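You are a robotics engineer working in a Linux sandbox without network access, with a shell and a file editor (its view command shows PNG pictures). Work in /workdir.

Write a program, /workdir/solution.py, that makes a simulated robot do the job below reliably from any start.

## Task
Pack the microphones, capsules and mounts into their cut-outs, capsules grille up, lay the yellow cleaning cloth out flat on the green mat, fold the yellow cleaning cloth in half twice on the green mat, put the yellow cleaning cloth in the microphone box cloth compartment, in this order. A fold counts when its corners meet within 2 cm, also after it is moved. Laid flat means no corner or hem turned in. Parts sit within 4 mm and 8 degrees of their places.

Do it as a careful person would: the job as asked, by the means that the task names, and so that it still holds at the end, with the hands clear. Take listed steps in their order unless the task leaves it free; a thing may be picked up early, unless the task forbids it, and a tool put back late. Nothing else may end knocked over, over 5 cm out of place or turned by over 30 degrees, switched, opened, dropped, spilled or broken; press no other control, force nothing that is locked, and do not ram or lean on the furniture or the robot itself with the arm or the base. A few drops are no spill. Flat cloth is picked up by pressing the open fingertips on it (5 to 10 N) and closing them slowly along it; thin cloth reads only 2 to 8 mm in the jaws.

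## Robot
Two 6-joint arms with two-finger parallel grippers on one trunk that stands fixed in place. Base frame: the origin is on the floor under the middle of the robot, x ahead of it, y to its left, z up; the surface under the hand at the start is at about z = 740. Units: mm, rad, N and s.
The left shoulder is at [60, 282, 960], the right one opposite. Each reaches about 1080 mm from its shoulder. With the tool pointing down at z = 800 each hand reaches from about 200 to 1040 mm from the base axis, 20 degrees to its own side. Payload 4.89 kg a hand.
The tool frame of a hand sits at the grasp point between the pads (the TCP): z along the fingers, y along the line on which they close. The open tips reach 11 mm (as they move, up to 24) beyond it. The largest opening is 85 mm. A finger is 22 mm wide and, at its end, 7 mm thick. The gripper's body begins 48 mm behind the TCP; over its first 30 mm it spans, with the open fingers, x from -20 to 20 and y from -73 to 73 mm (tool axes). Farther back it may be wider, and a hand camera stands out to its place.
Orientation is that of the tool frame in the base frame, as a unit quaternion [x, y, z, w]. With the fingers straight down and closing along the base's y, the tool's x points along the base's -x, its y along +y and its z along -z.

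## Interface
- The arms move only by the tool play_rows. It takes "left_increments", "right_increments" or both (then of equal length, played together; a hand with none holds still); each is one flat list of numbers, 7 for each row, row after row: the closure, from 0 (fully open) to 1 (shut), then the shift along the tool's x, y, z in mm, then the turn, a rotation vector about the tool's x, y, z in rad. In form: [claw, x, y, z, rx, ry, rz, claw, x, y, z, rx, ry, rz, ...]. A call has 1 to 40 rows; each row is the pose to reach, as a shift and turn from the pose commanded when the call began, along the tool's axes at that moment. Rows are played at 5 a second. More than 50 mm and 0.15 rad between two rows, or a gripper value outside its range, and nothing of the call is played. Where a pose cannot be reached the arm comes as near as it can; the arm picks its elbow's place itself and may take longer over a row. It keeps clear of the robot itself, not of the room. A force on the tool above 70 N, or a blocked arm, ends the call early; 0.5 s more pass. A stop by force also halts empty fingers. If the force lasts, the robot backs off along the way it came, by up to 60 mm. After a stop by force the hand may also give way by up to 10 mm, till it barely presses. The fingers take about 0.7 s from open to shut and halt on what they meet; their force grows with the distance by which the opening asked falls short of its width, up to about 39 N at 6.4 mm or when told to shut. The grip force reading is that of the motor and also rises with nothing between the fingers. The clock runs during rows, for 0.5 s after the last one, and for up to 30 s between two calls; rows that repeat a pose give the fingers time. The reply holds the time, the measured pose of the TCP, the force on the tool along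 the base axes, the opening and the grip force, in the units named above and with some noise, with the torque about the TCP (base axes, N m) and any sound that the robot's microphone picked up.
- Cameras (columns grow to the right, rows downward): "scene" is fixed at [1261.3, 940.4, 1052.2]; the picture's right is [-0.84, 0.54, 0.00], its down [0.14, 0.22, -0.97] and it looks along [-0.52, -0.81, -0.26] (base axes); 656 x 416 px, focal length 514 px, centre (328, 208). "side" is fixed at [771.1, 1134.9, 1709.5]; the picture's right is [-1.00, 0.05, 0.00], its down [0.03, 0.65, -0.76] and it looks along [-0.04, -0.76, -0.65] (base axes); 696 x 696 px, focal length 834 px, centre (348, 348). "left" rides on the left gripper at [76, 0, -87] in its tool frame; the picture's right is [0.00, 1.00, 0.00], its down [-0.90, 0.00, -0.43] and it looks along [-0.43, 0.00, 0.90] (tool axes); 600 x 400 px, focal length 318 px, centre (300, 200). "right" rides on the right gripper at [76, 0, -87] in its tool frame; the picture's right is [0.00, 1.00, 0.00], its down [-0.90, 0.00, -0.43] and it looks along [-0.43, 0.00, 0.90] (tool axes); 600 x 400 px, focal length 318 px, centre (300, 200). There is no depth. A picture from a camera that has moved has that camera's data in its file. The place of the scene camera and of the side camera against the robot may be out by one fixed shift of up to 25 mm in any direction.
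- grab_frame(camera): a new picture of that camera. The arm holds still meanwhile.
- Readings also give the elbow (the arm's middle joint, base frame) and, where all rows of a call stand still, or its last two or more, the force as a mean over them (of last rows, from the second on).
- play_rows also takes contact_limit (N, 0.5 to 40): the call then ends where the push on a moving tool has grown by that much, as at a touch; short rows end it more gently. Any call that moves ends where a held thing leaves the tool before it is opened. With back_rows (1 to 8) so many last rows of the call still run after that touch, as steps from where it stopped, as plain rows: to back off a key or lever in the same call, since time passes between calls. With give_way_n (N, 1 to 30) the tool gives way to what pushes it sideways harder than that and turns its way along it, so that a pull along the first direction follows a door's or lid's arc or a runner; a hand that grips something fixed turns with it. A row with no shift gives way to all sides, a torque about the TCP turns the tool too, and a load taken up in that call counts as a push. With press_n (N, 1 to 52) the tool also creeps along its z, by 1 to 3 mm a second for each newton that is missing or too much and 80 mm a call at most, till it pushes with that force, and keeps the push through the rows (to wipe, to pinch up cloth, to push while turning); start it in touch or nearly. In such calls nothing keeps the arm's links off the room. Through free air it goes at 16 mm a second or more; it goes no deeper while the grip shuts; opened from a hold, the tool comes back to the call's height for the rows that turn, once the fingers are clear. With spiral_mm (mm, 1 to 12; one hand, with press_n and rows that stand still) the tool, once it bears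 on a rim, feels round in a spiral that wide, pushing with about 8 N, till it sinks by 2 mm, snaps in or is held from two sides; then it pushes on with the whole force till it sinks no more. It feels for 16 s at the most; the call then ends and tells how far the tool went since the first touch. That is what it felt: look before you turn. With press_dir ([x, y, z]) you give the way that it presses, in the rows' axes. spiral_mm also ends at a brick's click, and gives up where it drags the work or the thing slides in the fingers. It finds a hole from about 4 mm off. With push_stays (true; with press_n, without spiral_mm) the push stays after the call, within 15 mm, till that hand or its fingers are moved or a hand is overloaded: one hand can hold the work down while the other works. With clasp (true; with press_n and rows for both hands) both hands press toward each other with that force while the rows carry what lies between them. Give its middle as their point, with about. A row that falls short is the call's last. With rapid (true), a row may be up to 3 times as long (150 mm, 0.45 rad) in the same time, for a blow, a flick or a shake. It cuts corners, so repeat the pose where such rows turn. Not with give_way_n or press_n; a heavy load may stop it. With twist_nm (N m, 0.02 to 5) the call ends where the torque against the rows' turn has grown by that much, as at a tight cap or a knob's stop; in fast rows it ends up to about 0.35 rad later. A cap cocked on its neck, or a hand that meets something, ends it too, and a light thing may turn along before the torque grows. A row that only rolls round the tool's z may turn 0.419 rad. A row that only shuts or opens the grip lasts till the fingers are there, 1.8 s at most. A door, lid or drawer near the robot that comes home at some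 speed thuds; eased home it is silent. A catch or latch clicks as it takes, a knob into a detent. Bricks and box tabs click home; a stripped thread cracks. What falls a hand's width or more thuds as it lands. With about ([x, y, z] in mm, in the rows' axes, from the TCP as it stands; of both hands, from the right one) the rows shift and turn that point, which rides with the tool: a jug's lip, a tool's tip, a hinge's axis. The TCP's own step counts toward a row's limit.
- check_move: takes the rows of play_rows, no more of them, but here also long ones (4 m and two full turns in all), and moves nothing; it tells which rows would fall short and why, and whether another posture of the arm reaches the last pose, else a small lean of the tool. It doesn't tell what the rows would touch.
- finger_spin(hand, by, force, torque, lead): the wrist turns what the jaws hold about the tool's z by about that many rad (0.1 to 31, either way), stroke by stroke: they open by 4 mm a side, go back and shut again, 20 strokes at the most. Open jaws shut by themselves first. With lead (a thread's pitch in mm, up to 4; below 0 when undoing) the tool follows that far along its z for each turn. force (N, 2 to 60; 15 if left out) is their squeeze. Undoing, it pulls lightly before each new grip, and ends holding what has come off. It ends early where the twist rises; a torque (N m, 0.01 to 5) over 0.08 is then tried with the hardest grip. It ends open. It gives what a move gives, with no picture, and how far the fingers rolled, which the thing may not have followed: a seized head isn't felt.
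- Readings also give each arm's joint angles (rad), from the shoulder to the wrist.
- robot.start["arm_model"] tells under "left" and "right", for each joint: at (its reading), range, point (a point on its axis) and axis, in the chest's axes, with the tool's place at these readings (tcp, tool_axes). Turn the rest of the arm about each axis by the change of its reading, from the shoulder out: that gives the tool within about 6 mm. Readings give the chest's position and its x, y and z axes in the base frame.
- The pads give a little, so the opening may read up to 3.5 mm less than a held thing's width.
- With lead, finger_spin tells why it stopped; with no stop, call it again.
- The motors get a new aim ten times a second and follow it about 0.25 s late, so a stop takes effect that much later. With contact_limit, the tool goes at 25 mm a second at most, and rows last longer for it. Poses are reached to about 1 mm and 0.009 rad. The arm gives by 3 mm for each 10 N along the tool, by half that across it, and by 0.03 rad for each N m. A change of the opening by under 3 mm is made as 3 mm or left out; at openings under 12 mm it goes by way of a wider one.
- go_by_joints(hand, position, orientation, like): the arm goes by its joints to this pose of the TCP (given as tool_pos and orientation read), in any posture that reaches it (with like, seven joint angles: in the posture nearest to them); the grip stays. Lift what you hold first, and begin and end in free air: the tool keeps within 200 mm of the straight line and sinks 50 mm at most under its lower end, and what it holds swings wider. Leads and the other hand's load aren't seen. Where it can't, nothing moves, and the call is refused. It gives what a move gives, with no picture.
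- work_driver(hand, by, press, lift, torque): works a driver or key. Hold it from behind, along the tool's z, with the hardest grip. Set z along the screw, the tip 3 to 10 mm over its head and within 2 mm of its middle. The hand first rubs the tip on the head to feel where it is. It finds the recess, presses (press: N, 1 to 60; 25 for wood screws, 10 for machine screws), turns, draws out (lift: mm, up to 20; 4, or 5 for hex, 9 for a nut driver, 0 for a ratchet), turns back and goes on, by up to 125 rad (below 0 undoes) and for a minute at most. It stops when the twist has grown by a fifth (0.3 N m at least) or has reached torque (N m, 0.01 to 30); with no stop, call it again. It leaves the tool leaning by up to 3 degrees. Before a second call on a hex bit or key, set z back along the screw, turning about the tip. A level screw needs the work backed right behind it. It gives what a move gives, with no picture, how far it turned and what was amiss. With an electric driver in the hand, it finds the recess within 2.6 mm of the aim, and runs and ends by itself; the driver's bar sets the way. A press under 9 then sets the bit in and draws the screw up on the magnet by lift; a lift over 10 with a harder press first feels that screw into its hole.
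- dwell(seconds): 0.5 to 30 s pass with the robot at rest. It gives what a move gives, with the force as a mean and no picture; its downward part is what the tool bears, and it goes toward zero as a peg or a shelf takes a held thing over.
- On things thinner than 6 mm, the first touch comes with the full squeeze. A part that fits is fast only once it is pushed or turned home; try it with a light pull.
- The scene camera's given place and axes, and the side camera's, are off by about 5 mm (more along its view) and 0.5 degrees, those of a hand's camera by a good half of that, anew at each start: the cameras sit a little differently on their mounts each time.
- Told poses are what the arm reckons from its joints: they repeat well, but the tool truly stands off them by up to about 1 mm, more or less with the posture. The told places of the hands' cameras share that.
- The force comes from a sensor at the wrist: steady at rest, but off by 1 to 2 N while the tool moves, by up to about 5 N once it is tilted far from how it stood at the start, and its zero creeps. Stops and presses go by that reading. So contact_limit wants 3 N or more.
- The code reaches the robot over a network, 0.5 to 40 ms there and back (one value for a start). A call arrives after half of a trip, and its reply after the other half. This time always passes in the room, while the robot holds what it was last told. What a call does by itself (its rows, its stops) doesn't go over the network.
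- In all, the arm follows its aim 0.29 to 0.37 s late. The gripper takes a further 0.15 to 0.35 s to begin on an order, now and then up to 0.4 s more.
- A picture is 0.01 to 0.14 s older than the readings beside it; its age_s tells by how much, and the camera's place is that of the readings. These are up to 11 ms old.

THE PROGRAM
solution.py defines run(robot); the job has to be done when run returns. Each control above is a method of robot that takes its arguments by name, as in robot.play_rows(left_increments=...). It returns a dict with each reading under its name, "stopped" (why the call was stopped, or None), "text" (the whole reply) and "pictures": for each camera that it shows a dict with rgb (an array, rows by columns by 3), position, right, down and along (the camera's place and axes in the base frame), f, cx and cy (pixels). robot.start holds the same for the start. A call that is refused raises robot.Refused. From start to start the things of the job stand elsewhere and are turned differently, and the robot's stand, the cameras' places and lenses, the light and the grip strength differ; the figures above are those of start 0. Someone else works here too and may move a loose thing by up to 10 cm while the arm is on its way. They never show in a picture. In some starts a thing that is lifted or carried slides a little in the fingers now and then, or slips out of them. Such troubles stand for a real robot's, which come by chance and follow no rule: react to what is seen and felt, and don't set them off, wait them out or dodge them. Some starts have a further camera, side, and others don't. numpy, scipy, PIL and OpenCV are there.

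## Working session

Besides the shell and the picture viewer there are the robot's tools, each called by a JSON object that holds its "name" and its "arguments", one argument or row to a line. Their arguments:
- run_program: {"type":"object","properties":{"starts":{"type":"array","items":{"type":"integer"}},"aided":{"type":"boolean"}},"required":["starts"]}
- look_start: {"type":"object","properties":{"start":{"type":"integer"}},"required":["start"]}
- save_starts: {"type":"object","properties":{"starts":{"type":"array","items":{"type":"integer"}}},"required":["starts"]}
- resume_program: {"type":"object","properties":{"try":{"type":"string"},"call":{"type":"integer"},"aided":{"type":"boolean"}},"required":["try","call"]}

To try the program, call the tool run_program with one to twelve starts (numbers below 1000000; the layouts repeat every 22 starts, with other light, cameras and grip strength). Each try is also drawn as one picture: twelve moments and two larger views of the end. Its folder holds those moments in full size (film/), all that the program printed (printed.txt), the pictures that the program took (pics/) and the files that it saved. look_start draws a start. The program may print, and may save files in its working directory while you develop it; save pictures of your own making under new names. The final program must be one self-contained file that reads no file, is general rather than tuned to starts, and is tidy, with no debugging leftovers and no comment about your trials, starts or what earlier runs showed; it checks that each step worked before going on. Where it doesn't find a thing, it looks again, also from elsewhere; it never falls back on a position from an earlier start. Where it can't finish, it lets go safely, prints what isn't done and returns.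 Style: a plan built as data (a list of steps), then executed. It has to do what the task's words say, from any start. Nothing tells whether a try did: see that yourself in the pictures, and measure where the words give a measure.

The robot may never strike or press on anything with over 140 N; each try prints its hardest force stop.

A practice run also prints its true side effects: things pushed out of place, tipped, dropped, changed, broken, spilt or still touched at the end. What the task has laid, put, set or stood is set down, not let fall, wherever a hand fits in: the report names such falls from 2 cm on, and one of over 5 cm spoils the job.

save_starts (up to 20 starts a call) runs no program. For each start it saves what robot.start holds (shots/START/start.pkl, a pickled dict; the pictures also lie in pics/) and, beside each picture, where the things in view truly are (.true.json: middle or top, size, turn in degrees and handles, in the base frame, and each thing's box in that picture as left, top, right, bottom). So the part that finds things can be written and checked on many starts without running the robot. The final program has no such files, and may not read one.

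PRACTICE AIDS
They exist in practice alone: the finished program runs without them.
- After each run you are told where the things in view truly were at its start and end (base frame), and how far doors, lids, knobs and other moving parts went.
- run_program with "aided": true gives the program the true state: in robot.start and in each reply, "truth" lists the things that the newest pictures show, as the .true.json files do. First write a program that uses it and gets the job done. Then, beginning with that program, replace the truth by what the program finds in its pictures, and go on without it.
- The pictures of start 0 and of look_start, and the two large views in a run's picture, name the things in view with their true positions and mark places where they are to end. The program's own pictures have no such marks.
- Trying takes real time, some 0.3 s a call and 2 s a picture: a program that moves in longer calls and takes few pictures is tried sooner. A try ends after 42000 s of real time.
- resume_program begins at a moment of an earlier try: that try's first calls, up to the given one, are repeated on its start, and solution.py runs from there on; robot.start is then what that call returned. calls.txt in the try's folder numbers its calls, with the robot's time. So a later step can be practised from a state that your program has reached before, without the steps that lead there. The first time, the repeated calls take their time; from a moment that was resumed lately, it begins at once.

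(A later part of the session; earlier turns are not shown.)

```bash
cd /workdir; for d in runs/052_*; do echo "== $d"; grep -E "MEASURED|BADFOLD|WIPE|STAGE|Error" $d/log.txt | cut -c1-220; done
```

```text
== runs/052_start6600
STAGE {'name': 'look', 'pic': 18, 't': 69.1, 'true': [[12.0, 231.0, 1.0], [-36.0, 330.0, 2.0], [-112.0, 445.0, 2.0], [-119.0, 265.0, 2.0]], 'open': 0.31, 'top': 57.0, 'spread': 247.0, 'spread3': 247.0, 'area': 0.334, 'qu
STAGE {'name': 'look', 'pic': 19, 't': 120.7, 'true': [[166.0, 69.0, 1.0], [-2.0, 175.0, 1.0], [-178.0, -56.0, 2.0], [68.0, -199.0, 3.0]], 'open': 0.83, 'top': 27.0, 'spread': 381.0, 'spread3': 381.0, 'area': 0.868, 'qua
STAGE {'name': 'look', 'pic': 20, 't': 159.0, 'true': [[109.0, 106.0, 1.0], [-182.0, 64.0, 1.0], [-143.0, -222.0, 1.0], [132.0, -179.0, 7.0]], 'open': 0.97, 'top': 9.0, 'spread': 414.0, 'spread3': 414.0, 'area': 1.012, '
STAGE {'name': 'look', 'pic': 21, 't': 197.2, 'true': [[-141.0, 136.0, 1.0], [-153.0, -158.0, 1.0], [140.0, -171.0, 2.0], [135.0, 112.0, 11.0]], 'open': 0.97, 'top': 13.0, 'spread': 416.0, 'spread3': 416.0, 'area': 1.015
STAGE {'name': 'fold1', 'pic': 22, 't': 235.0, 'true': [[-170.0, -41.0, 1.0], [124.0, -44.0, 1.0], [128.0, -39.0, 2.0], [-161.0, -43.0, 12.0]], 'open': 0.51, 'top': 12.0, 'spread': 298.0, 'spread3': 298.0, 'area': 0.518,
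MEASURED [ 0.8 -0.1 -0.4  0.1] [1.7, 0.8, 0.2, 2.3] 0
STAGE {'name': 'fold1', 'pic': 23, 't': 255.8, 'true': [[-236.0, -44.0, -11.0], [56.0, -49.0, 1.0], [59.0, -44.0, 2.0], [-232.0, -51.0, 14.0]], 'open': 0.49, 'top': 14.0, 'spread': 296.0, 'spread3': 296.0, 'area': 0.502,
STAGE {'name': 'fold2', 'pic': 26, 't': 284.6, 'true': [[55.0, -48.0, 13.0], [53.0, -47.0, 1.0], [57.0, -42.0, 2.0], [54.0, -49.0, 3.0]], 'open': 0.26, 'top': 18.0, 'spread': 8.0, 'spread3': 12.0, 'area': 0.258, 'quad': 
MEASURED [-1.6 -0.4 -2.6  2.8] [0.6, 3.7, -1.3, 3.0] 0
STAGE {'name': 'fold2', 'pic': 27, 't': 300.4, 'true': [[-170.0, -32.0, 10.0], [-171.0, -34.0, 1.0], [-176.0, -30.0, 2.0], [-170.0, -33.0, 3.0]], 'open': 0.27, 'top': 16.0, 'spread': 6.0, 'spread3': 10.0, 'area': 0.256, 
MEASURED [ 1.5 -0.9  0.  -5.5] [0.9, 0.5, 4.1, -0.8] 0
STAGE {'name': 'fold2', 'pic': 28, 't': 318.1, 'true': [[-235.0, -45.0, -1.0], [-233.0, -49.0, -6.0], [-238.0, -45.0, -7.0], [-233.0, -48.0, -4.0]], 'open': 0.25, 'top': 16.0, 'spread': 6.0, 'spread3': 7.0, 'area': 0.253
STAGE {'name': 'stowed', 'pic': 31, 't': 366.4, 'true': [[-128.0, -284.0, 30.0], [-126.0, -283.0, 27.0], [-130.0, -281.0, 28.0], [-128.0, -284.0, 29.0]], 'open': 0.24, 'top': 52.0, 'spread': 4.0, 'spread3': 5.0}
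WIPE [-85.9 142.8   0. ] 0 (0.0, 0)
STAGE {'name': 'stowed', 'pic': 35, 't': 390.0, 'true': [[-154.0, -261.0, 36.0], [-150.0, -259.0, 31.0], [-152.0, -259.0, 33.0], [-151.0, -259.0, 35.0]], 'open': 0.22, 'top': 38.0, 'spread': 4.0, 'spread3': 6.0}
== runs/052_start6602
STAGE {'name': 'look', 'pic': 18, 't': 78.8, 'true': [[9.0, 202.0, 1.0], [-47.0, 272.0, 1.0], [-128.0, 381.0, 5.0], [-66.0, 224.0, 1.0]], 'open': 0.27, 'top': 54.0, 'spread': 225.0, 'spread3': 225.0, 'area': 0.297, 'quad
STAGE {'name': 'look', 'pic': 19, 't': 132.2, 'true': [[129.0, -32.0, 1.0], [32.0, 67.0, 1.0], [-167.0, -37.0, 2.0], [62.0, -216.0, 2.0]], 'open': 0.59, 'top': 43.0, 'spread': 296.0, 'spread3': 296.0, 'area': 0.609, 'qua
STAGE {'name': 'look', 'pic': 20, 't': 176.4, 'true': [[108.0, -143.0, 1.0], [40.0, 125.0, 1.0], [-172.0, 132.0, 5.0], [-168.0, -140.0, 1.0]], 'open': 0.85, 'top': 25.0, 'spread': 392.0, 'spread3': 392.0, 'area': 0.896, 
STAGE {'name': 'look', 'pic': 21, 't': 216.6, 'true': [[123.0, -184.0, 1.0], [83.0, 98.0, 1.0], [-115.0, 140.0, 2.0], [-164.0, -138.0, 4.0]], 'open': 0.88, 'top': 20.0, 'spread': 403.0, 'spread3': 403.0, 'area': 0.92, 'q
STAGE {'name': 'look', 'pic': 22, 't': 269.9, 'true': [[118.0, 108.0, 1.0], [-179.0, 85.0, 1.0], [-145.0, -201.0, 1.0], [134.0, -181.0, 5.0]], 'open': 0.97, 'top': 8.0, 'spread': 410.0, 'spread3': 410.0, 'area': 1.015, '
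STAGE {'name': 'fold1', 'pic': 23, 't': 309.9, 'true': [[-167.0, -39.0, 2.0], [-167.0, -43.0, 1.0], [125.0, -49.0, 3.0], [122.0, -42.0, 6.0]], 'open': 0.5, 'top': 11.0, 'spread': 291.0, 'spread3': 291.0, 'area': 0.517, '
MEASURED [ 4.2 -2.4 -1.   0.8] [3.4, 0.2, 3.9, 0.3] 0
STAGE {'name': 'fold1', 'pic': 24, 't': 330.4, 'true': [[-236.0, -40.0, -9.0], [-235.0, -45.0, -10.0], [53.0, -49.0, 2.0], [51.0, -43.0, 6.0]], 'open': 0.49, 'top': 11.0, 'spread': 289.0, 'spread3': 290.0, 'area': 0.491,
STAGE {'name': 'fold2', 'pic': 27, 't': 376.8, 'true': [[50.0, -43.0, 4.0], [47.0, -49.0, 5.0], [50.0, -56.0, 1.0], [50.0, -51.0, 3.0]], 'open': 0.27, 'top': 18.0, 'spread': 13.0, 'spread3': 14.0, 'area': 0.262, 'quad': 
MEASURED [ 3.1  3.2 -1.  -0.7] [1.6, 2.3, 2.1, 2.1] 26
STAGE {'name': 'fold2', 'pic': 28, 't': 392.5, 'true': [[-177.0, -27.0, 3.0], [-171.0, -29.0, 4.0], [-164.0, -26.0, 1.0], [-169.0, -25.0, 3.0]], 'open': 0.26, 'top': 19.0, 'spread': 13.0, 'spread3': 13.0, 'area': 0.263, 
MEASURED [-2.1  3.6  5.4 -2. ] [1.9, 1.6, 3.8, 2.3] 93
STAGE {'name': 'fold2', 'pic': 29, 't': 410.4, 'true': [[-244.0, -44.0, -5.0], [-238.0, -47.0, -2.0], [-232.0, -44.0, -4.0], [-238.0, -44.0, -4.0]], 'open': 0.26, 'top': 20.0, 'spread': 12.0, 'spread3': 12.0, 'area': 0.2
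== runs/052_start6603
STAGE {'name': 'look', 'pic': 18, 't': 70.0, 'true': [[84.0, 173.0, 2.0], [35.0, 255.0, 1.0], [-31.0, 382.0, 2.0], [4.0, 201.0, 1.0]], 'open': 0.28, 'top': 58.0, 'spread': 238.0, 'spread3': 238.0, 'area': 0.301, 'quad': 
STAGE {'name': 'look', 'pic': 19, 't': 117.3, 'true': [[52.0, -191.0, 1.0], [36.0, -45.0, 1.0], [67.0, 133.0, 3.0], [-53.0, -75.0, 1.0]], 'open': 0.44, 'top': 35.0, 'spread': 325.0, 'spread3': 325.0, 'area': 0.462, 'quad
STAGE {'name': 'look', 'pic': 20, 't': 162.7, 'true': [[97.0, -227.0, 1.0], [-107.0, -26.0, 3.0], [122.0, 117.0, 1.0], [-80.0, -68.0, 10.0]], 'open': 0.47, 'top': 29.0, 'spread': 345.0, 'spread3': 345.0, 'area': 0.489, '
STAGE {'name': 'look', 'pic': 21, 't': 205.6, 'true': [[-152.0, -186.0, 1.0], [-177.0, 102.0, 6.0], [69.0, 113.0, 0.0], [-182.0, 57.0, 3.0]], 'open': 0.49, 'top': 26.0, 'spread': 372.0, 'spread3': 372.0, 'area': 0.498, '
STAGE {'name': 'look', 'pic': 22, 't': 237.0, 'true': [[-15.0, 63.0, 20.0], [63.0, -183.0, 1.0], [-58.0, -102.0, 6.0], [80.0, -143.0, 29.0]], 'open': 0.34, 'top': 42.0, 'spread': 259.0, 'spread3': 259.0, 'area': 0.355, '
STAGE {'name': 'look', 'pic': 23, 't': 276.4, 'true': [[105.0, -165.0, 1.0], [-169.0, -185.0, 3.0], [-154.0, 74.0, 1.0], [-153.0, -156.0, 7.0]], 'open': 0.49, 'top': 28.0, 'spread': 352.0, 'spread3': 352.0, 'area': 0.507
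STAGE {'name': 'look', 'pic': 24, 't': 322.0, 'true': [[126.0, 109.0, 6.0], [136.0, -176.0, 1.0], [-146.0, -177.0, 12.0], [118.0, -151.0, 6.0]], 'open': 0.53, 'top': 19.0, 'spread': 395.0, 'spread3': 395.0, 'area': 0.539
STAGE {'name': 'look', 'pic': 25, 't': 369.2, 'true': [[-168.0, 72.0, 1.0], [117.0, 93.0, 1.0], [147.0, -185.0, 2.0], [99.0, 80.0, 12.0]], 'open': 0.54, 'top': 20.0, 'spread': 407.0, 'spread3': 407.0, 'area': 0.545, 'qua
== runs/052_start6605
STAGE {'name': 'look', 'pic': 18, 't': 71.0, 'true': [[3.0, 245.0, 1.0], [-58.0, 316.0, 1.0], [-152.0, 424.0, 2.0], [-15.0, 263.0, 26.0]], 'open': 0.24, 'top': 57.0, 'spread': 237.0, 'spread3': 237.0, 'area': 0.261, 'qua
STAGE {'name': 'look', 'pic': 19, 't': 123.1, 'true': [[78.0, -123.0, 1.0], [35.0, -45.0, 1.0], [-119.0, 60.0, 2.0], [43.0, -160.0, 6.0]], 'open': 0.39, 'top': 50.0, 'spread': 273.0, 'spread3': 273.0, 'area': 0.399, 'qua
STAGE {'name': 'look', 'pic': 20, 't': 177.7, 'true': [[121.0, -220.0, 15.0], [70.0, 25.0, 1.0], [-172.0, 26.0, 1.0], [-127.0, -206.0, 1.0]], 'open': 0.83, 'top': 26.0, 'spread': 382.0, 'spread3': 383.0, 'area': 0.879, '
STAGE {'name': 'look', 'pic': 21, 't': 223.9, 'true': [[61.0, -191.0, 27.0], [88.0, 13.0, 1.0], [-159.0, 106.0, 3.0], [-169.0, -172.0, 2.0]], 'open': 0.82, 'top': 28.0, 'spread': 370.0, 'spread3': 371.0, 'area': 0.86, 'q
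STAGE {'name': 'look', 'pic': 22, 't': 281.9, 'true': [[114.0, 87.0, 6.0], [-160.0, 43.0, 1.0], [-121.0, -157.0, 1.0], [138.0, -190.0, 16.0]], 'open': 0.82, 'top': 23.0, 'spread': 379.0, 'spread3': 379.0, 'area': 0.857, 
STAGE {'name': 'look', 'pic': 23, 't': 337.3, 'true': [[-148.0, 71.0, 3.0], [-82.0, -209.0, 1.0], [179.0, -151.0, 1.0], [123.0, 124.0, 8.0]], 'open': 0.92, 'top': 15.0, 'spread': 395.0, 'spread3': 395.0, 'area': 0.962, '
== runs/052_start6607
STAGE {'name': 'look', 'pic': 18, 't': 71.6, 'true': [[5.0, 170.0, 1.0], [-41.0, 257.0, 1.0], [-146.0, 353.0, 1.0], [-66.0, 179.0, 3.0]], 'open': 0.28, 'top': 51.0, 'spread': 237.0, 'spread3': 237.0, 'area': 0.295, 'quad
STAGE {'name': 'look', 'pic': 19, 't': 118.3, 'true': [[100.0, -120.0, 22.0], [2.0, 30.0, 1.0], [-20.0, 157.0, 1.0], [-78.0, -71.0, 1.0]], 'open': 0.5, 'top': 32.0, 'spread': 301.0, 'spread3': 302.0, 'area': 0.519, 'quad
STAGE {'name': 'look', 'pic': 20, 't': 161.6, 'true': [[88.0, -169.0, 35.0], [-78.0, -43.0, 1.0], [111.0, 129.0, 1.0], [-119.0, -47.0, 2.0]], 'open': 0.47, 'top': 45.0, 'spread': 299.0, 'spread3': 301.0, 'area': 0.484, '
STAGE {'name': 'look', 'pic': 21, 't': 200.4, 'true': [[109.0, -132.0, 15.0], [80.0, 149.0, 3.0], [-204.0, 115.0, 2.0], [-165.0, -172.0, 1.0]], 'open': 0.95, 'top': 15.0, 'spread': 404.0, 'spread3': 404.0, 'area': 0.996,
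STAGE {'name': 'look', 'pic': 22, 't': 238.8, 'true': [[127.0, 104.0, 9.0], [-161.0, 97.0, 2.0], [-156.0, -192.0, 1.0], [137.0, -183.0, 1.0]], 'open': 0.97, 'top': 9.0, 'spread': 409.0, 'spread3': 409.0, 'area': 1.014, '
STAGE {'name': 'fold1', 'pic': 23, 't': 268.2, 'true': [[-175.0, -69.0, 7.0], [-173.0, -83.0, 1.0], [118.0, -41.0, 1.0], [113.0, -40.0, 3.0]], 'open': 0.5, 'top': 11.0, 'spread': 294.0, 'spread3': 294.0, 'area': 0.514, '
MEASURED [ 3.3  0.8  1.9 -4. ] [9.4, 0.0, 5.1, 0.8] 0
BADFOLD
STAGE {'name': 'fold1', 'pic': 24, 't': 288.6, 'true': [[-233.0, -43.0, 0.0], [-229.0, -59.0, -8.0], [60.0, -42.0, 1.0], [55.0, -40.0, 3.0]], 'open': 0.49, 'top': 11.0, 'spread': 293.0, 'spread3': 293.0, 'area': 0.505, '
STAGE {'name': 'fold2', 'pic': 27, 't': 317.6, 'true': [[53.0, -35.0, 1.0], [47.0, -51.0, 6.0], [59.0, -41.0, 1.0], [56.0, -40.0, 1.0]], 'open': 0.26, 'top': 19.0, 'spread': 17.0, 'spread3': 17.0, 'area': 0.26, 'quad': [
MEASURED [ 1.9  3.3 -2.7 -1.4] [1.9, 2.6, 4.9, -1.5] 465
BADFOLD
STAGE {'name': 'fold2', 'pic': 28, 't': 333.3, 'true': [[-174.0, -33.0, 1.0], [-159.0, -38.0, 6.0], [-167.0, -26.0, 1.0], [-169.0, -29.0, 1.0]], 'open': 0.27, 'top': 18.0, 'spread': 17.0, 'spread3': 17.0, 'area': 0.26, '
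MEASURED [-1.8  0.6  3.6 -0.9] [1.3, 3.0, 2.3, 4.1] 671
BADFOLD
STAGE {'name': 'fold2', 'pic': 29, 't': 351.4, 'true': [[-239.0, -45.0, -9.0], [-228.0, -51.0, 6.0], [-232.0, -40.0, -9.0], [-236.0, -43.0, -7.0]], 'open': 0.26, 'top': 18.0, 'spread': 13.0, 'spread3': 20.0, 'area': 0.25
== runs/052_start6609
STAGE {'name': 'look', 'pic': 18, 't': 76.3, 'true': [[54.0, 203.0, 1.0], [-6.0, 284.0, 1.0], [-82.0, 408.0, 3.0], [-14.0, 211.0, 1.0]], 'open': 0.28, 'top': 50.0, 'spread': 247.0, 'spread3': 247.0, 'area': 0.315, 'quad'
STAGE {'name': 'look', 'pic': 19, 't': 129.0, 'true': [[178.0, 44.0, 1.0], [-2.0, 177.0, 1.0], [-186.0, -47.0, 2.0], [60.0, -184.0, 3.0]], 'open': 0.81, 'top': 39.0, 'spread': 375.0, 'spread3': 375.0, 'area': 0.851, 'qua
STAGE {'name': 'look', 'pic': 20, 't': 170.8, 'true': [[137.0, 76.0, 1.0], [-154.0, 36.0, 1.0], [-114.0, -243.0, 2.0], [144.0, -195.0, 6.0]], 'open': 0.94, 'top': 19.0, 'spread': 406.0, 'spread3': 406.0, 'area': 0.977, '
STAGE {'name': 'look', 'pic': 21, 't': 210.2, 'true': [[123.0, 88.0, 1.0], [-160.0, 73.0, 1.0], [-152.0, -219.0, 1.0], [141.0, -194.0, 10.0]], 'open': 0.96, 'top': 12.0, 'spread': 413.0, 'spread3': 413.0, 'area': 1.012, 
STAGE {'name': 'look', 'pic': 22, 't': 272.4, 'true': [[-170.0, 113.0, 1.0], [-145.0, -181.0, 1.0], [137.0, -151.0, 2.0], [116.0, 116.0, 2.0]], 'open': 0.95, 'top': 13.0, 'spread': 405.0, 'spread3': 405.0, 'area': 0.999,
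STAGE {'name': 'look', 'pic': 23, 't': 313.1, 'true': [[-143.0, -186.0, 1.0], [145.0, -159.0, 1.0], [123.0, 125.0, 1.0], [-165.0, 106.0, 8.0]], 'open': 0.98, 'top': 11.0, 'spread': 409.0, 'spread3': 409.0, 'area': 1.019,
STAGE {'name': 'fold1', 'pic': 24, 't': 342.7, 'true': [[130.0, -40.0, 1.0], [123.0, -39.0, 2.0], [-167.0, -43.0, 1.0], [-164.0, -45.0, 1.0]], 'open': 0.49, 'top': 11.0, 'spread': 296.0, 'spread3': 296.0, 'area': 0.522, 
MEASURED [ 5.1 -2.   0.5  3.3] [2.8, 0.7, 3.3, 6.9] 0
STAGE {'name': 'fold1', 'pic': 25, 't': 363.4, 'true': [[61.0, -43.0, 1.0], [55.0, -43.0, 2.0], [-235.0, -48.0, -8.0], [-230.0, -48.0, -8.0]], 'open': 0.49, 'top': 10.0, 'spread': 296.0, 'spread3': 296.0, 'area': 0.508, 
STAGE {'name': 'fold2', 'pic': 28, 't': 395.9, 'true': [[60.0, -44.0, 1.0], [57.0, -42.0, 1.0], [59.0, -44.0, 5.0], [50.0, -46.0, 9.0]], 'open': 0.26, 'top': 13.0, 'spread': 10.0, 'spread3': 13.0, 'area': 0.259, 'quad': 
MEASURED [ 0.9 -2.6 -0.9  3.4] [3.4, 1.3, 3.2, 3.0] 0
STAGE {'name': 'fold2', 'pic': 29, 't': 411.9, 'true': [[-168.0, -25.0, 1.0], [-169.0, -29.0, 1.0], [-167.0, -27.0, 5.0], [-167.0, -35.0, 9.0]], 'open': 0.26, 'top': 13.0, 'spread': 10.0, 'spread3': 13.0, 'area': 0.257, 
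MEASURED [ 1.9 -1.1 -1.  -2.8] [2.5, 2.4, 1.3, 2.6] 0
STAGE {'name': 'fold2', 'pic': 30, 't': 430.0, 'true': [[-234.0, -43.0, -8.0], [-236.0, -46.0, -6.0], [-236.0, -45.0, 1.0], [-236.0, -52.0, 4.0]], 'open': 0.27, 'top': 11.0, 'spread': 9.0, 'spread3': 15.0, 'area': 0.254,
== runs/052_start6611
STAGE {'name': 'look', 'pic': 18, 't': 74.9, 'true': [[21.0, 203.0, 1.0], [-38.0, 274.0, 1.0], [-99.0, 382.0, 5.0], [-44.0, 227.0, 13.0]], 'open': 0.24, 'top': 56.0, 'spread': 215.0, 'spread3': 215.0, 'area': 0.264, 'qua
STAGE {'name': 'look', 'pic': 19, 't': 117.3, 'true': [[75.0, -168.0, 5.0], [8.0, -91.0, 1.0], [-130.0, 36.0, 3.0], [5.0, -206.0, 4.0]], 'open': 0.4, 'top': 46.0, 'spread': 289.0, 'spread3': 289.0, 'area': 0.416, 'quad':
STAGE {'name': 'look', 'pic': 20, 't': 156.5, 'true': [[88.0, -192.0, 1.0], [72.0, 75.0, 1.0], [-163.0, 112.0, 1.0], [-168.0, -170.0, 2.0]], 'open': 0.89, 'top': 20.0, 'spread': 394.0, 'spread3': 394.0, 'area': 0.927, 'q
STAGE {'name': 'look', 'pic': 21, 't': 241.0, 'true': [[120.0, 96.0, 13.0], [-149.0, 106.0, 1.0], [-131.0, -182.0, 1.0], [147.0, -144.0, 1.0]], 'open': 0.87, 'top': 27.0, 'spread': 387.0, 'spread3': 387.0, 'area': 0.912,
STAGE {'name': 'look', 'pic': 22, 't': 278.9, 'true': [[131.0, 64.0, 4.0], [-130.0, 111.0, 1.0], [-159.0, -176.0, 1.0], [118.0, -176.0, 1.0]], 'open': 0.88, 'top': 25.0, 'spread': 379.0, 'spread3': 379.0, 'area': 0.921, 
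STAGE {'name': 'look', 'pic': 23, 't': 319.6, 'true': [[-134.0, 129.0, 4.0], [-147.0, -154.0, 1.0], [141.0, -180.0, 1.0], [117.0, 106.0, 1.0]], 'open': 0.94, 'top': 14.0, 'spread': 414.0, 'spread3': 414.0, 'area': 0.98, 
STAGE {'name': 'look', 'pic': 24, 't': 360.6, 'true': [[-125.0, -222.0, 1.0], [162.0, -189.0, 10.0], [134.0, 94.0, 3.0], [-150.0, 66.0, 2.0]], 'open': 0.97, 'top': 13.0, 'spread': 409.0, 'spread3': 409.0, 'area': 1.015, 
== runs/052_start6613
STAGE {'name': 'look', 'pic': 18, 't': 68.3, 'true': [[24.0, 177.0, 1.0], [-34.0, 260.0, 1.0], [-120.0, 371.0, 3.0], [-54.0, 201.0, 2.0]], 'open': 0.27, 'top': 52.0, 'spread': 242.0, 'spread3': 242.0, 'area': 0.286, 'qua
STAGE {'name': 'look', 'pic': 19, 't': 113.1, 'true': [[33.0, 36.0, 1.0], [-50.0, 78.0, 1.0], [29.0, -94.0, 7.0], [-21.0, 3.0, 1.0]], 'open': 0.34, 'top': 41.0, 'spread': 189.0, 'spread3': 189.0, 'area': 0.355, 'quad': [
STAGE {'name': 'look', 'pic': 20, 't': 160.3, 'true': [[84.0, -49.0, 11.0], [-149.0, 45.0, 1.0], [-137.0, -148.0, 1.0], [-60.0, -107.0, 6.0]], 'open': 0.5, 'top': 49.0, 'spread': 251.0, 'spread3': 252.0, 'area': 0.509, '
STAGE {'name': 'look', 'pic': 21, 't': 203.7, 'true': [[134.0, 125.0, 5.0], [-101.0, -30.0, 1.0], [34.0, -167.0, 1.0], [-23.0, -105.0, 1.0]], 'open': 0.5, 'top': 38.0, 'spread': 308.0, 'spread3': 308.0, 'area': 0.515, 'q
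STAGE {'name': 'look', 'pic': 22, 't': 230.8, 'true': [[-43.0, -24.0, 1.0], [66.0, -188.0, 2.0], [-33.0, -24.0, 1.0], [30.0, 172.0, 8.0]], 'open': 0.53, 'top': 38.0, 'spread': 362.0, 'spread3': 362.0, 'area': 0.539, 'qua
STAGE {'name': 'look', 'pic': 23, 't': 268.3, 'true': [[-121.0, -33.0, 5.0], [114.0, -173.0, 1.0], [-13.0, -30.0, 1.0], [37.0, 114.0, 1.0]], 'open': 0.58, 'top': 30.0, 'spread': 297.0, 'spread3': 297.0, 'area': 0.602, 'q
STAGE {'name': 'look', 'pic': 24, 't': 322.7, 'true': [[-160.0, 109.0, 1.0], [-163.0, -170.0, 1.0], [114.0, -191.0, 5.0], [66.0, 79.0, 1.0]], 'open': 0.94, 'top': 17.0, 'spread': 406.0, 'spread3': 406.0, 'area': 0.986, '
STAGE {'name': 'look', 'pic': 25, 't': 338.8, 'true': [[-125.0, 145.0, 1.0], [-134.0, -134.0, 1.0], [145.0, -156.0, 5.0], [131.0, 118.0, 1.0]], 'open': 0.94, 'top': 17.0, 'spread': 405.0, 'spread3': 405.0, 'area': 0.995,
STAGE {'name': 'look', 'pic': 26, 't': 375.4, 'true': [[115.0, -173.0, 13.0], [-96.0, -153.0, 10.0], [120.0, -90.0, 35.0], [71.0, -158.0, 1.0]], 'open': 0.31, 'top': 45.0, 'spread': 225.0, 'spread3': 226.0, 'area': 0.32,
== runs/052_start6616
STAGE {'name': 'look', 'pic': 18, 't': 69.7, 'true': [[32.0, 206.0, 1.0], [-20.0, 286.0, 1.0], [-116.0, 414.0, 1.0], [-10.0, 222.0, 19.0]], 'open': 0.26, 'top': 56.0, 'spread': 255.0, 'spread3': 255.0, 'area': 0.284, 'qu
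STAGE {'name': 'look', 'pic': 19, 't': 119.8, 'true': [[70.0, -186.0, 7.0], [26.0, -54.0, 1.0], [71.0, 159.0, 1.0], [-143.0, -31.0, 4.0]], 'open': 0.52, 'top': 41.0, 'spread': 345.0, 'spread3': 345.0, 'area': 0.538, 'qua
STAGE {'name': 'look', 'pic': 20, 't': 159.9, 'true': [[-126.0, -163.0, 14.0], [41.0, -177.0, 16.0], [119.0, 90.0, 2.0], [-171.0, 107.0, 1.0]], 'open': 0.79, 'top': 23.0, 'spread': 355.0, 'spread3': 355.0, 'area': 0.828,
STAGE {'name': 'look', 'pic': 21, 't': 196.3, 'true': [[-162.0, -195.0, 1.0], [129.0, -182.0, 10.0], [127.0, 100.0, 5.0], [-163.0, 97.0, 2.0]], 'open': 0.97, 'top': 10.0, 'spread': 413.0, 'spread3': 413.0, 'area': 1.023,
STAGE {'name': 'fold1', 'pic': 22, 't': 224.9, 'true': [[129.0, -40.0, 3.0], [115.0, -41.0, 12.0], [-167.0, -42.0, 5.0], [-165.0, -43.0, 1.0]], 'open': 0.49, 'top': 12.0, 'spread': 296.0, 'spread3': 296.0, 'area': 0.518,
MEASURED [ 1.8  0.2  0.4 -0.8] [1.6, 1.0, 2.0, 2.0] 0
STAGE {'name': 'fold1', 'pic': 23, 't': 245.5, 'true': [[59.0, -41.0, 3.0], [45.0, -42.0, 12.0], [-237.0, -42.0, -3.0], [-229.0, -43.0, -11.0]], 'open': 0.5, 'top': 12.0, 'spread': 296.0, 'spread3': 296.0, 'area': 0.503,
STAGE {'name': 'fold2', 'pic': 26, 't': 278.1, 'true': [[59.0, -42.0, 3.0], [52.0, -42.0, 4.0], [56.0, -40.0, 8.0], [47.0, -39.0, 8.0]], 'open': 0.26, 'top': 14.0, 'spread': 12.0, 'spread3': 13.0, 'area': 0.26, 'quad': [
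MEASURED [-0.4  2.   1.1 -0.6] [2.6, 1.2, 3.5, 1.4] 0
STAGE {'name': 'fold2', 'pic': 27, 't': 293.7, 'true': [[-170.0, -24.0, 3.0], [-169.0, -32.0, 3.0], [-170.0, -28.0, 7.0], [-172.0, -37.0, 7.0]], 'open': 0.27, 'top': 14.0, 'spread': 13.0, 'spread3': 14.0, 'area': 0.257, 
MEASURED [-0.6  0.3  1.9 -3.5] [0.7, 2.5, 1.3, 3.1] 0
STAGE {'name': 'fold2', 'pic': 28, 't': 311.5, 'true': [[-237.0, -41.0, -6.0], [-235.0, -48.0, -6.0], [-237.0, -43.0, -4.0], [-240.0, -53.0, -2.0]], 'open': 0.27, 'top': 12.0, 'spread': 13.0, 'spread3': 13.0, 'area': 0.2
STAGE {'name': 'stowed', 'pic': 31, 't': 354.3, 'true': [[-109.0, -432.0, 21.0], [-104.0, -434.0, 27.0], [-110.0, -434.0, 29.0], [-101.0, -436.0, 33.0]], 'open': 0.24, 'top': 55.0, 'spread': 9.0, 'spread3': 15.0}
WIPE [-73.8 151.2   0. ] 7 (0.0, 0)
STAGE {'name': 'stowed', 'pic': 32, 't': 372.5, 'true': [[-128.0, -445.0, 9.0], [-123.0, -446.0, 12.0], [-128.0, -448.0, 12.0], [-120.0, -452.0, 18.0]], 'open': 0.22, 'top': 35.0, 'spread': 10.0, 'spread3': 13.0}
== runs/052_start6618
STAGE {'name': 'look', 'pic': 18, 't': 70.5, 'true': [[26.0, 182.0, 1.0], [-23.0, 274.0, 1.0], [-130.0, 368.0, 1.0], [-40.0, 205.0, 1.0]], 'open': 0.26, 'top': 65.0, 'spread': 243.0, 'spread3': 243.0, 'area': 0.292, 'qua
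STAGE {'name': 'look', 'pic': 19, 't': 118.0, 'true': [[15.0, 144.0, 1.0], [-73.0, 34.0, 1.0], [101.0, -43.0, 5.0], [55.0, -61.0, 1.0]], 'open': 0.42, 'top': 45.0, 'spread': 209.0, 'spread3': 209.0, 'area': 0.424, 'quad'
STAGE {'name': 'look', 'pic': 21, 't': 172.2, 'true': [[92.0, 12.0, 1.0], [-154.0, 95.0, 1.0], [-170.0, -70.0, 1.0], [-58.0, -165.0, 1.0]], 'open': 0.75, 'top': 19.0, 'spread': 277.0, 'spread3': 277.0, 'area': 0.785, 'qu
STAGE {'name': 'look', 'pic': 22, 't': 212.1, 'true': [[135.0, -1.0, 1.0], [-149.0, 31.0, 1.0], [-195.0, -241.0, 4.0], [-3.0, -180.0, 1.0]], 'open': 0.81, 'top': 25.0, 'spread': 408.0, 'spread3': 408.0, 'area': 0.849, 'q
STAGE {'name': 'look', 'pic': 23, 't': 252.8, 'true': [[-73.0, 197.0, 1.0], [-134.0, -88.0, 1.0], [143.0, -157.0, 2.0], [34.0, 57.0, 1.0]], 'open': 0.82, 'top': 16.0, 'spread': 415.0, 'spread3': 415.0, 'area': 0.857, 'qu
STAGE {'name': 'look', 'pic': 24, 't': 294.7, 'true': [[-76.0, 113.0, 1.0], [-160.0, -67.0, 1.0], [97.0, -175.0, 6.0], [28.0, 44.0, 1.0]], 'open': 0.75, 'top': 24.0, 'spread': 336.0, 'spread3': 336.0, 'area': 0.773, 'qua
STAGE {'name': 'look', 'pic': 25, 't': 335.4, 'true': [[60.0, 91.0, 1.0], [-170.0, 96.0, 1.0], [-173.0, -190.0, 4.0], [101.0, -152.0, 2.0]], 'open': 0.85, 'top': 26.0, 'spread': 367.0, 'spread3': 367.0, 'area': 0.889, 'q
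STAGE {'name': 'look', 'pic': 26, 't': 376.5, 'true': [[-172.0, 96.0, 1.0], [-145.0, -198.0, 1.0], [142.0, -164.0, 3.0], [91.0, 114.0, 2.0]], 'open': 0.94, 'top': 19.0, 'spread': 408.0, 'spread3': 408.0, 'area': 0.988, '
== runs/052_start6620
STAGE {'name': 'look', 'pic': 18, 't': 68.5, 'true': [[35.0, 176.0, 1.0], [-23.0, 252.0, 1.0], [-100.0, 375.0, 2.0], [-42.0, 187.0, 1.0]], 'open': 0.25, 'top': 55.0, 'spread': 240.0, 'spread3': 240.0, 'area': 0.269, 'qua
STAGE {'name': 'look', 'pic': 19, 't': 154.6, 'true': [[35.0, 178.0, 1.0], [-23.0, 252.0, 0.0], [-125.0, 324.0, 3.0], [-43.0, 185.0, 1.0]], 'open': 0.24, 'top': 51.0, 'spread': 217.0, 'spread3': 217.0, 'area': 0.249, 'qu
STAGE {'name': 'look', 'pic': 20, 't': 215.3, 'true': [[-4.0, 149.0, 5.0], [-96.0, 25.0, 1.0], [125.0, -112.0, 1.0], [45.0, 4.0, 1.0]], 'open': 0.4, 'top': 34.0, 'spread': 291.0, 'spread3': 291.0, 'area': 0.394, 'quad': 
STAGE {'name': 'look', 'pic': 21, 't': 253.7, 'true': [[86.0, 163.0, 26.0], [-100.0, -42.0, 1.0], [117.0, -211.0, 1.0], [-83.0, -28.0, 1.0]], 'open': 0.43, 'top': 29.0, 'spread': 375.0, 'spread3': 375.0, 'area': 0.453, '
STAGE {'name': 'look', 'pic': 22, 't': 279.1, 'true': [[-148.0, 12.0, 6.0], [61.0, -173.0, 1.0], [92.0, 108.0, 1.0], [41.0, -155.0, 1.0]], 'open': 0.38, 'top': 43.0, 'spread': 283.0, 'spread3': 283.0, 'area': 0.373, 'qua
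STAGE {'name': 'look', 'pic': 23, 't': 314.7, 'true': [[-160.0, 108.0, 1.0], [-164.0, -175.0, 1.0], [79.0, -223.0, 4.0], [-156.0, -146.0, 2.0]], 'open': 0.52, 'top': 22.0, 'spread': 408.0, 'spread3': 408.0, 'area': 0.529
STAGE {'name': 'look', 'pic': 24, 't': 360.8, 'true': [[-154.0, -214.0, 1.0], [139.0, -193.0, 1.0], [121.0, 92.0, 1.0], [-163.0, 66.0, 11.0]], 'open': 0.97, 'top': 11.0, 'spread': 412.0, 'spread3': 412.0, 'area': 1.018, 
STAGE {'name': 'look', 'pic': 25, 't': 373.7, 'true': [[-162.0, -207.0, 1.0], [129.0, -184.0, 1.0], [113.0, 100.0, 1.0], [-182.0, 85.0, 10.0]], 'open': 0.98, 'top': 10.0, 'spread': 413.0, 'spread3': 413.0, 'area': 1.027,
== runs/052_start6621
STAGE {'name': 'look', 'pic': 18, 't': 69.5, 'true': [[19.0, 235.0, 1.0], [-31.0, 298.0, 1.0], [-84.0, 431.0, 1.0], [-81.0, 244.0, 1.0]], 'open': 0.27, 'top': 53.0, 'spread': 221.0, 'spread3': 221.0, 'area': 0.296, 'quad
STAGE {'name': 'look', 'pic': 19, 't': 124.1, 'true': [[96.0, -193.0, 26.0], [18.0, -64.0, 1.0], [8.0, 149.0, 2.0], [-64.0, -38.0, 1.0]], 'open': 0.49, 'top': 36.0, 'spread': 353.0, 'spread3': 354.0, 'area': 0.504, 'quad
STAGE {'name': 'look', 'pic': 21, 't': 182.7, 'true': [[-227.0, -90.0, 12.0], [40.0, -38.0, 0.0], [-35.0, 211.0, 1.0], [-209.0, 140.0, 1.0]], 'open': 0.74, 'top': 32.0, 'spread': 356.0, 'spread3': 357.0, 'area': 0.773, '
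STAGE {'name': 'look', 'pic': 22, 't': 220.6, 'true': [[113.0, -122.0, 2.0], [110.0, 83.0, 1.0], [-168.0, 90.0, 1.0], [-118.0, -199.0, 2.0]], 'open': 0.88, 'top': 27.0, 'spread': 363.0, 'spread3': 363.0, 'area': 0.915, '
STAGE {'name': 'look', 'pic': 23, 't': 267.0, 'true': [[77.0, 99.0, 4.0], [-136.0, 125.0, 1.0], [-157.0, -166.0, 1.0], [129.0, -159.0, 1.0]], 'open': 0.92, 'top': 15.0, 'spread': 389.0, 'spread3': 389.0, 'area': 0.965, '
STAGE {'name': 'look', 'pic': 24, 't': 306.9, 'true': [[-169.0, 122.0, 1.0], [-146.0, -165.0, 1.0], [147.0, -143.0, 1.0], [123.0, 144.0, 1.0]], 'open': 0.98, 'top': 10.0, 'spread': 413.0, 'spread3': 413.0, 'area': 1.026,
STAGE {'name': 'fold1', 'pic': 25, 't': 342.0, 'true': [[-196.0, -93.0, 3.0], [89.0, -43.0, 9.0], [102.0, -41.0, 1.0], [-186.0, -80.0, 1.0]], 'open': 0.5, 'top': 23.0, 'spread': 302.0, 'spread3': 302.0, 'area': 0.512, 'q
MEASURED [-1.5  0.4  8.1 -3.3] [3.0, 5.0, 6.2, 13.6] 157
BADFOLD
STAGE {'name': 'fold1', 'pic': 26, 't': 361.8, 'true': [[-238.0, -63.0, -19.0], [44.0, -52.0, 8.0], [57.0, -53.0, 1.0], [-233.0, -50.0, -7.0]], 'open': 0.48, 'top': 19.0, 'spread': 296.0, 'spread3': 296.0, 'area': 0.486,
STAGE {'name': 'fold1', 'pic': 27, 't': 381.0, 'true': [[-237.0, -64.0, -21.0], [42.0, -52.0, 8.0], [55.0, -54.0, 1.0], [-233.0, -50.0, -7.0]], 'open': 0.48, 'top': 17.0, 'spread': 292.0, 'spread3': 293.0, 'area': 0.484,
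STAGE {'name': 'fold1', 'pic': 28, 't': 400.2, 'true': [[-238.0, -63.0, -19.0], [42.0, -52.0, 9.0], [55.0, -54.0, 1.0], [-233.0, -50.0, -6.0]], 'open': 0.49, 'top': 18.0, 'spread': 293.0, 'spread3': 294.0, 'area': 0.484,
STAGE {'name': 'fold1', 'pic': 29, 't': 419.3, 'true': [[-238.0, -65.0, -19.0], [42.0, -52.0, 9.0], [55.0, -54.0, 1.0], [-232.0, -51.0, -6.0]], 'open': 0.48, 'top': 20.0, 'spread': 293.0, 'spread3': 294.0, 'area': 0.483,
STAGE {'name': 'fold1', 'pic': 30, 't': 438.4, 'true': [[-238.0, -65.0, -20.0], [42.0, -52.0, 9.0], [55.0, -54.0, 1.0], [-232.0, -52.0, -6.0]], 'open': 0.48, 'top': 20.0, 'spread': 293.0, 'spread3': 294.0, 'area': 0.481,
```

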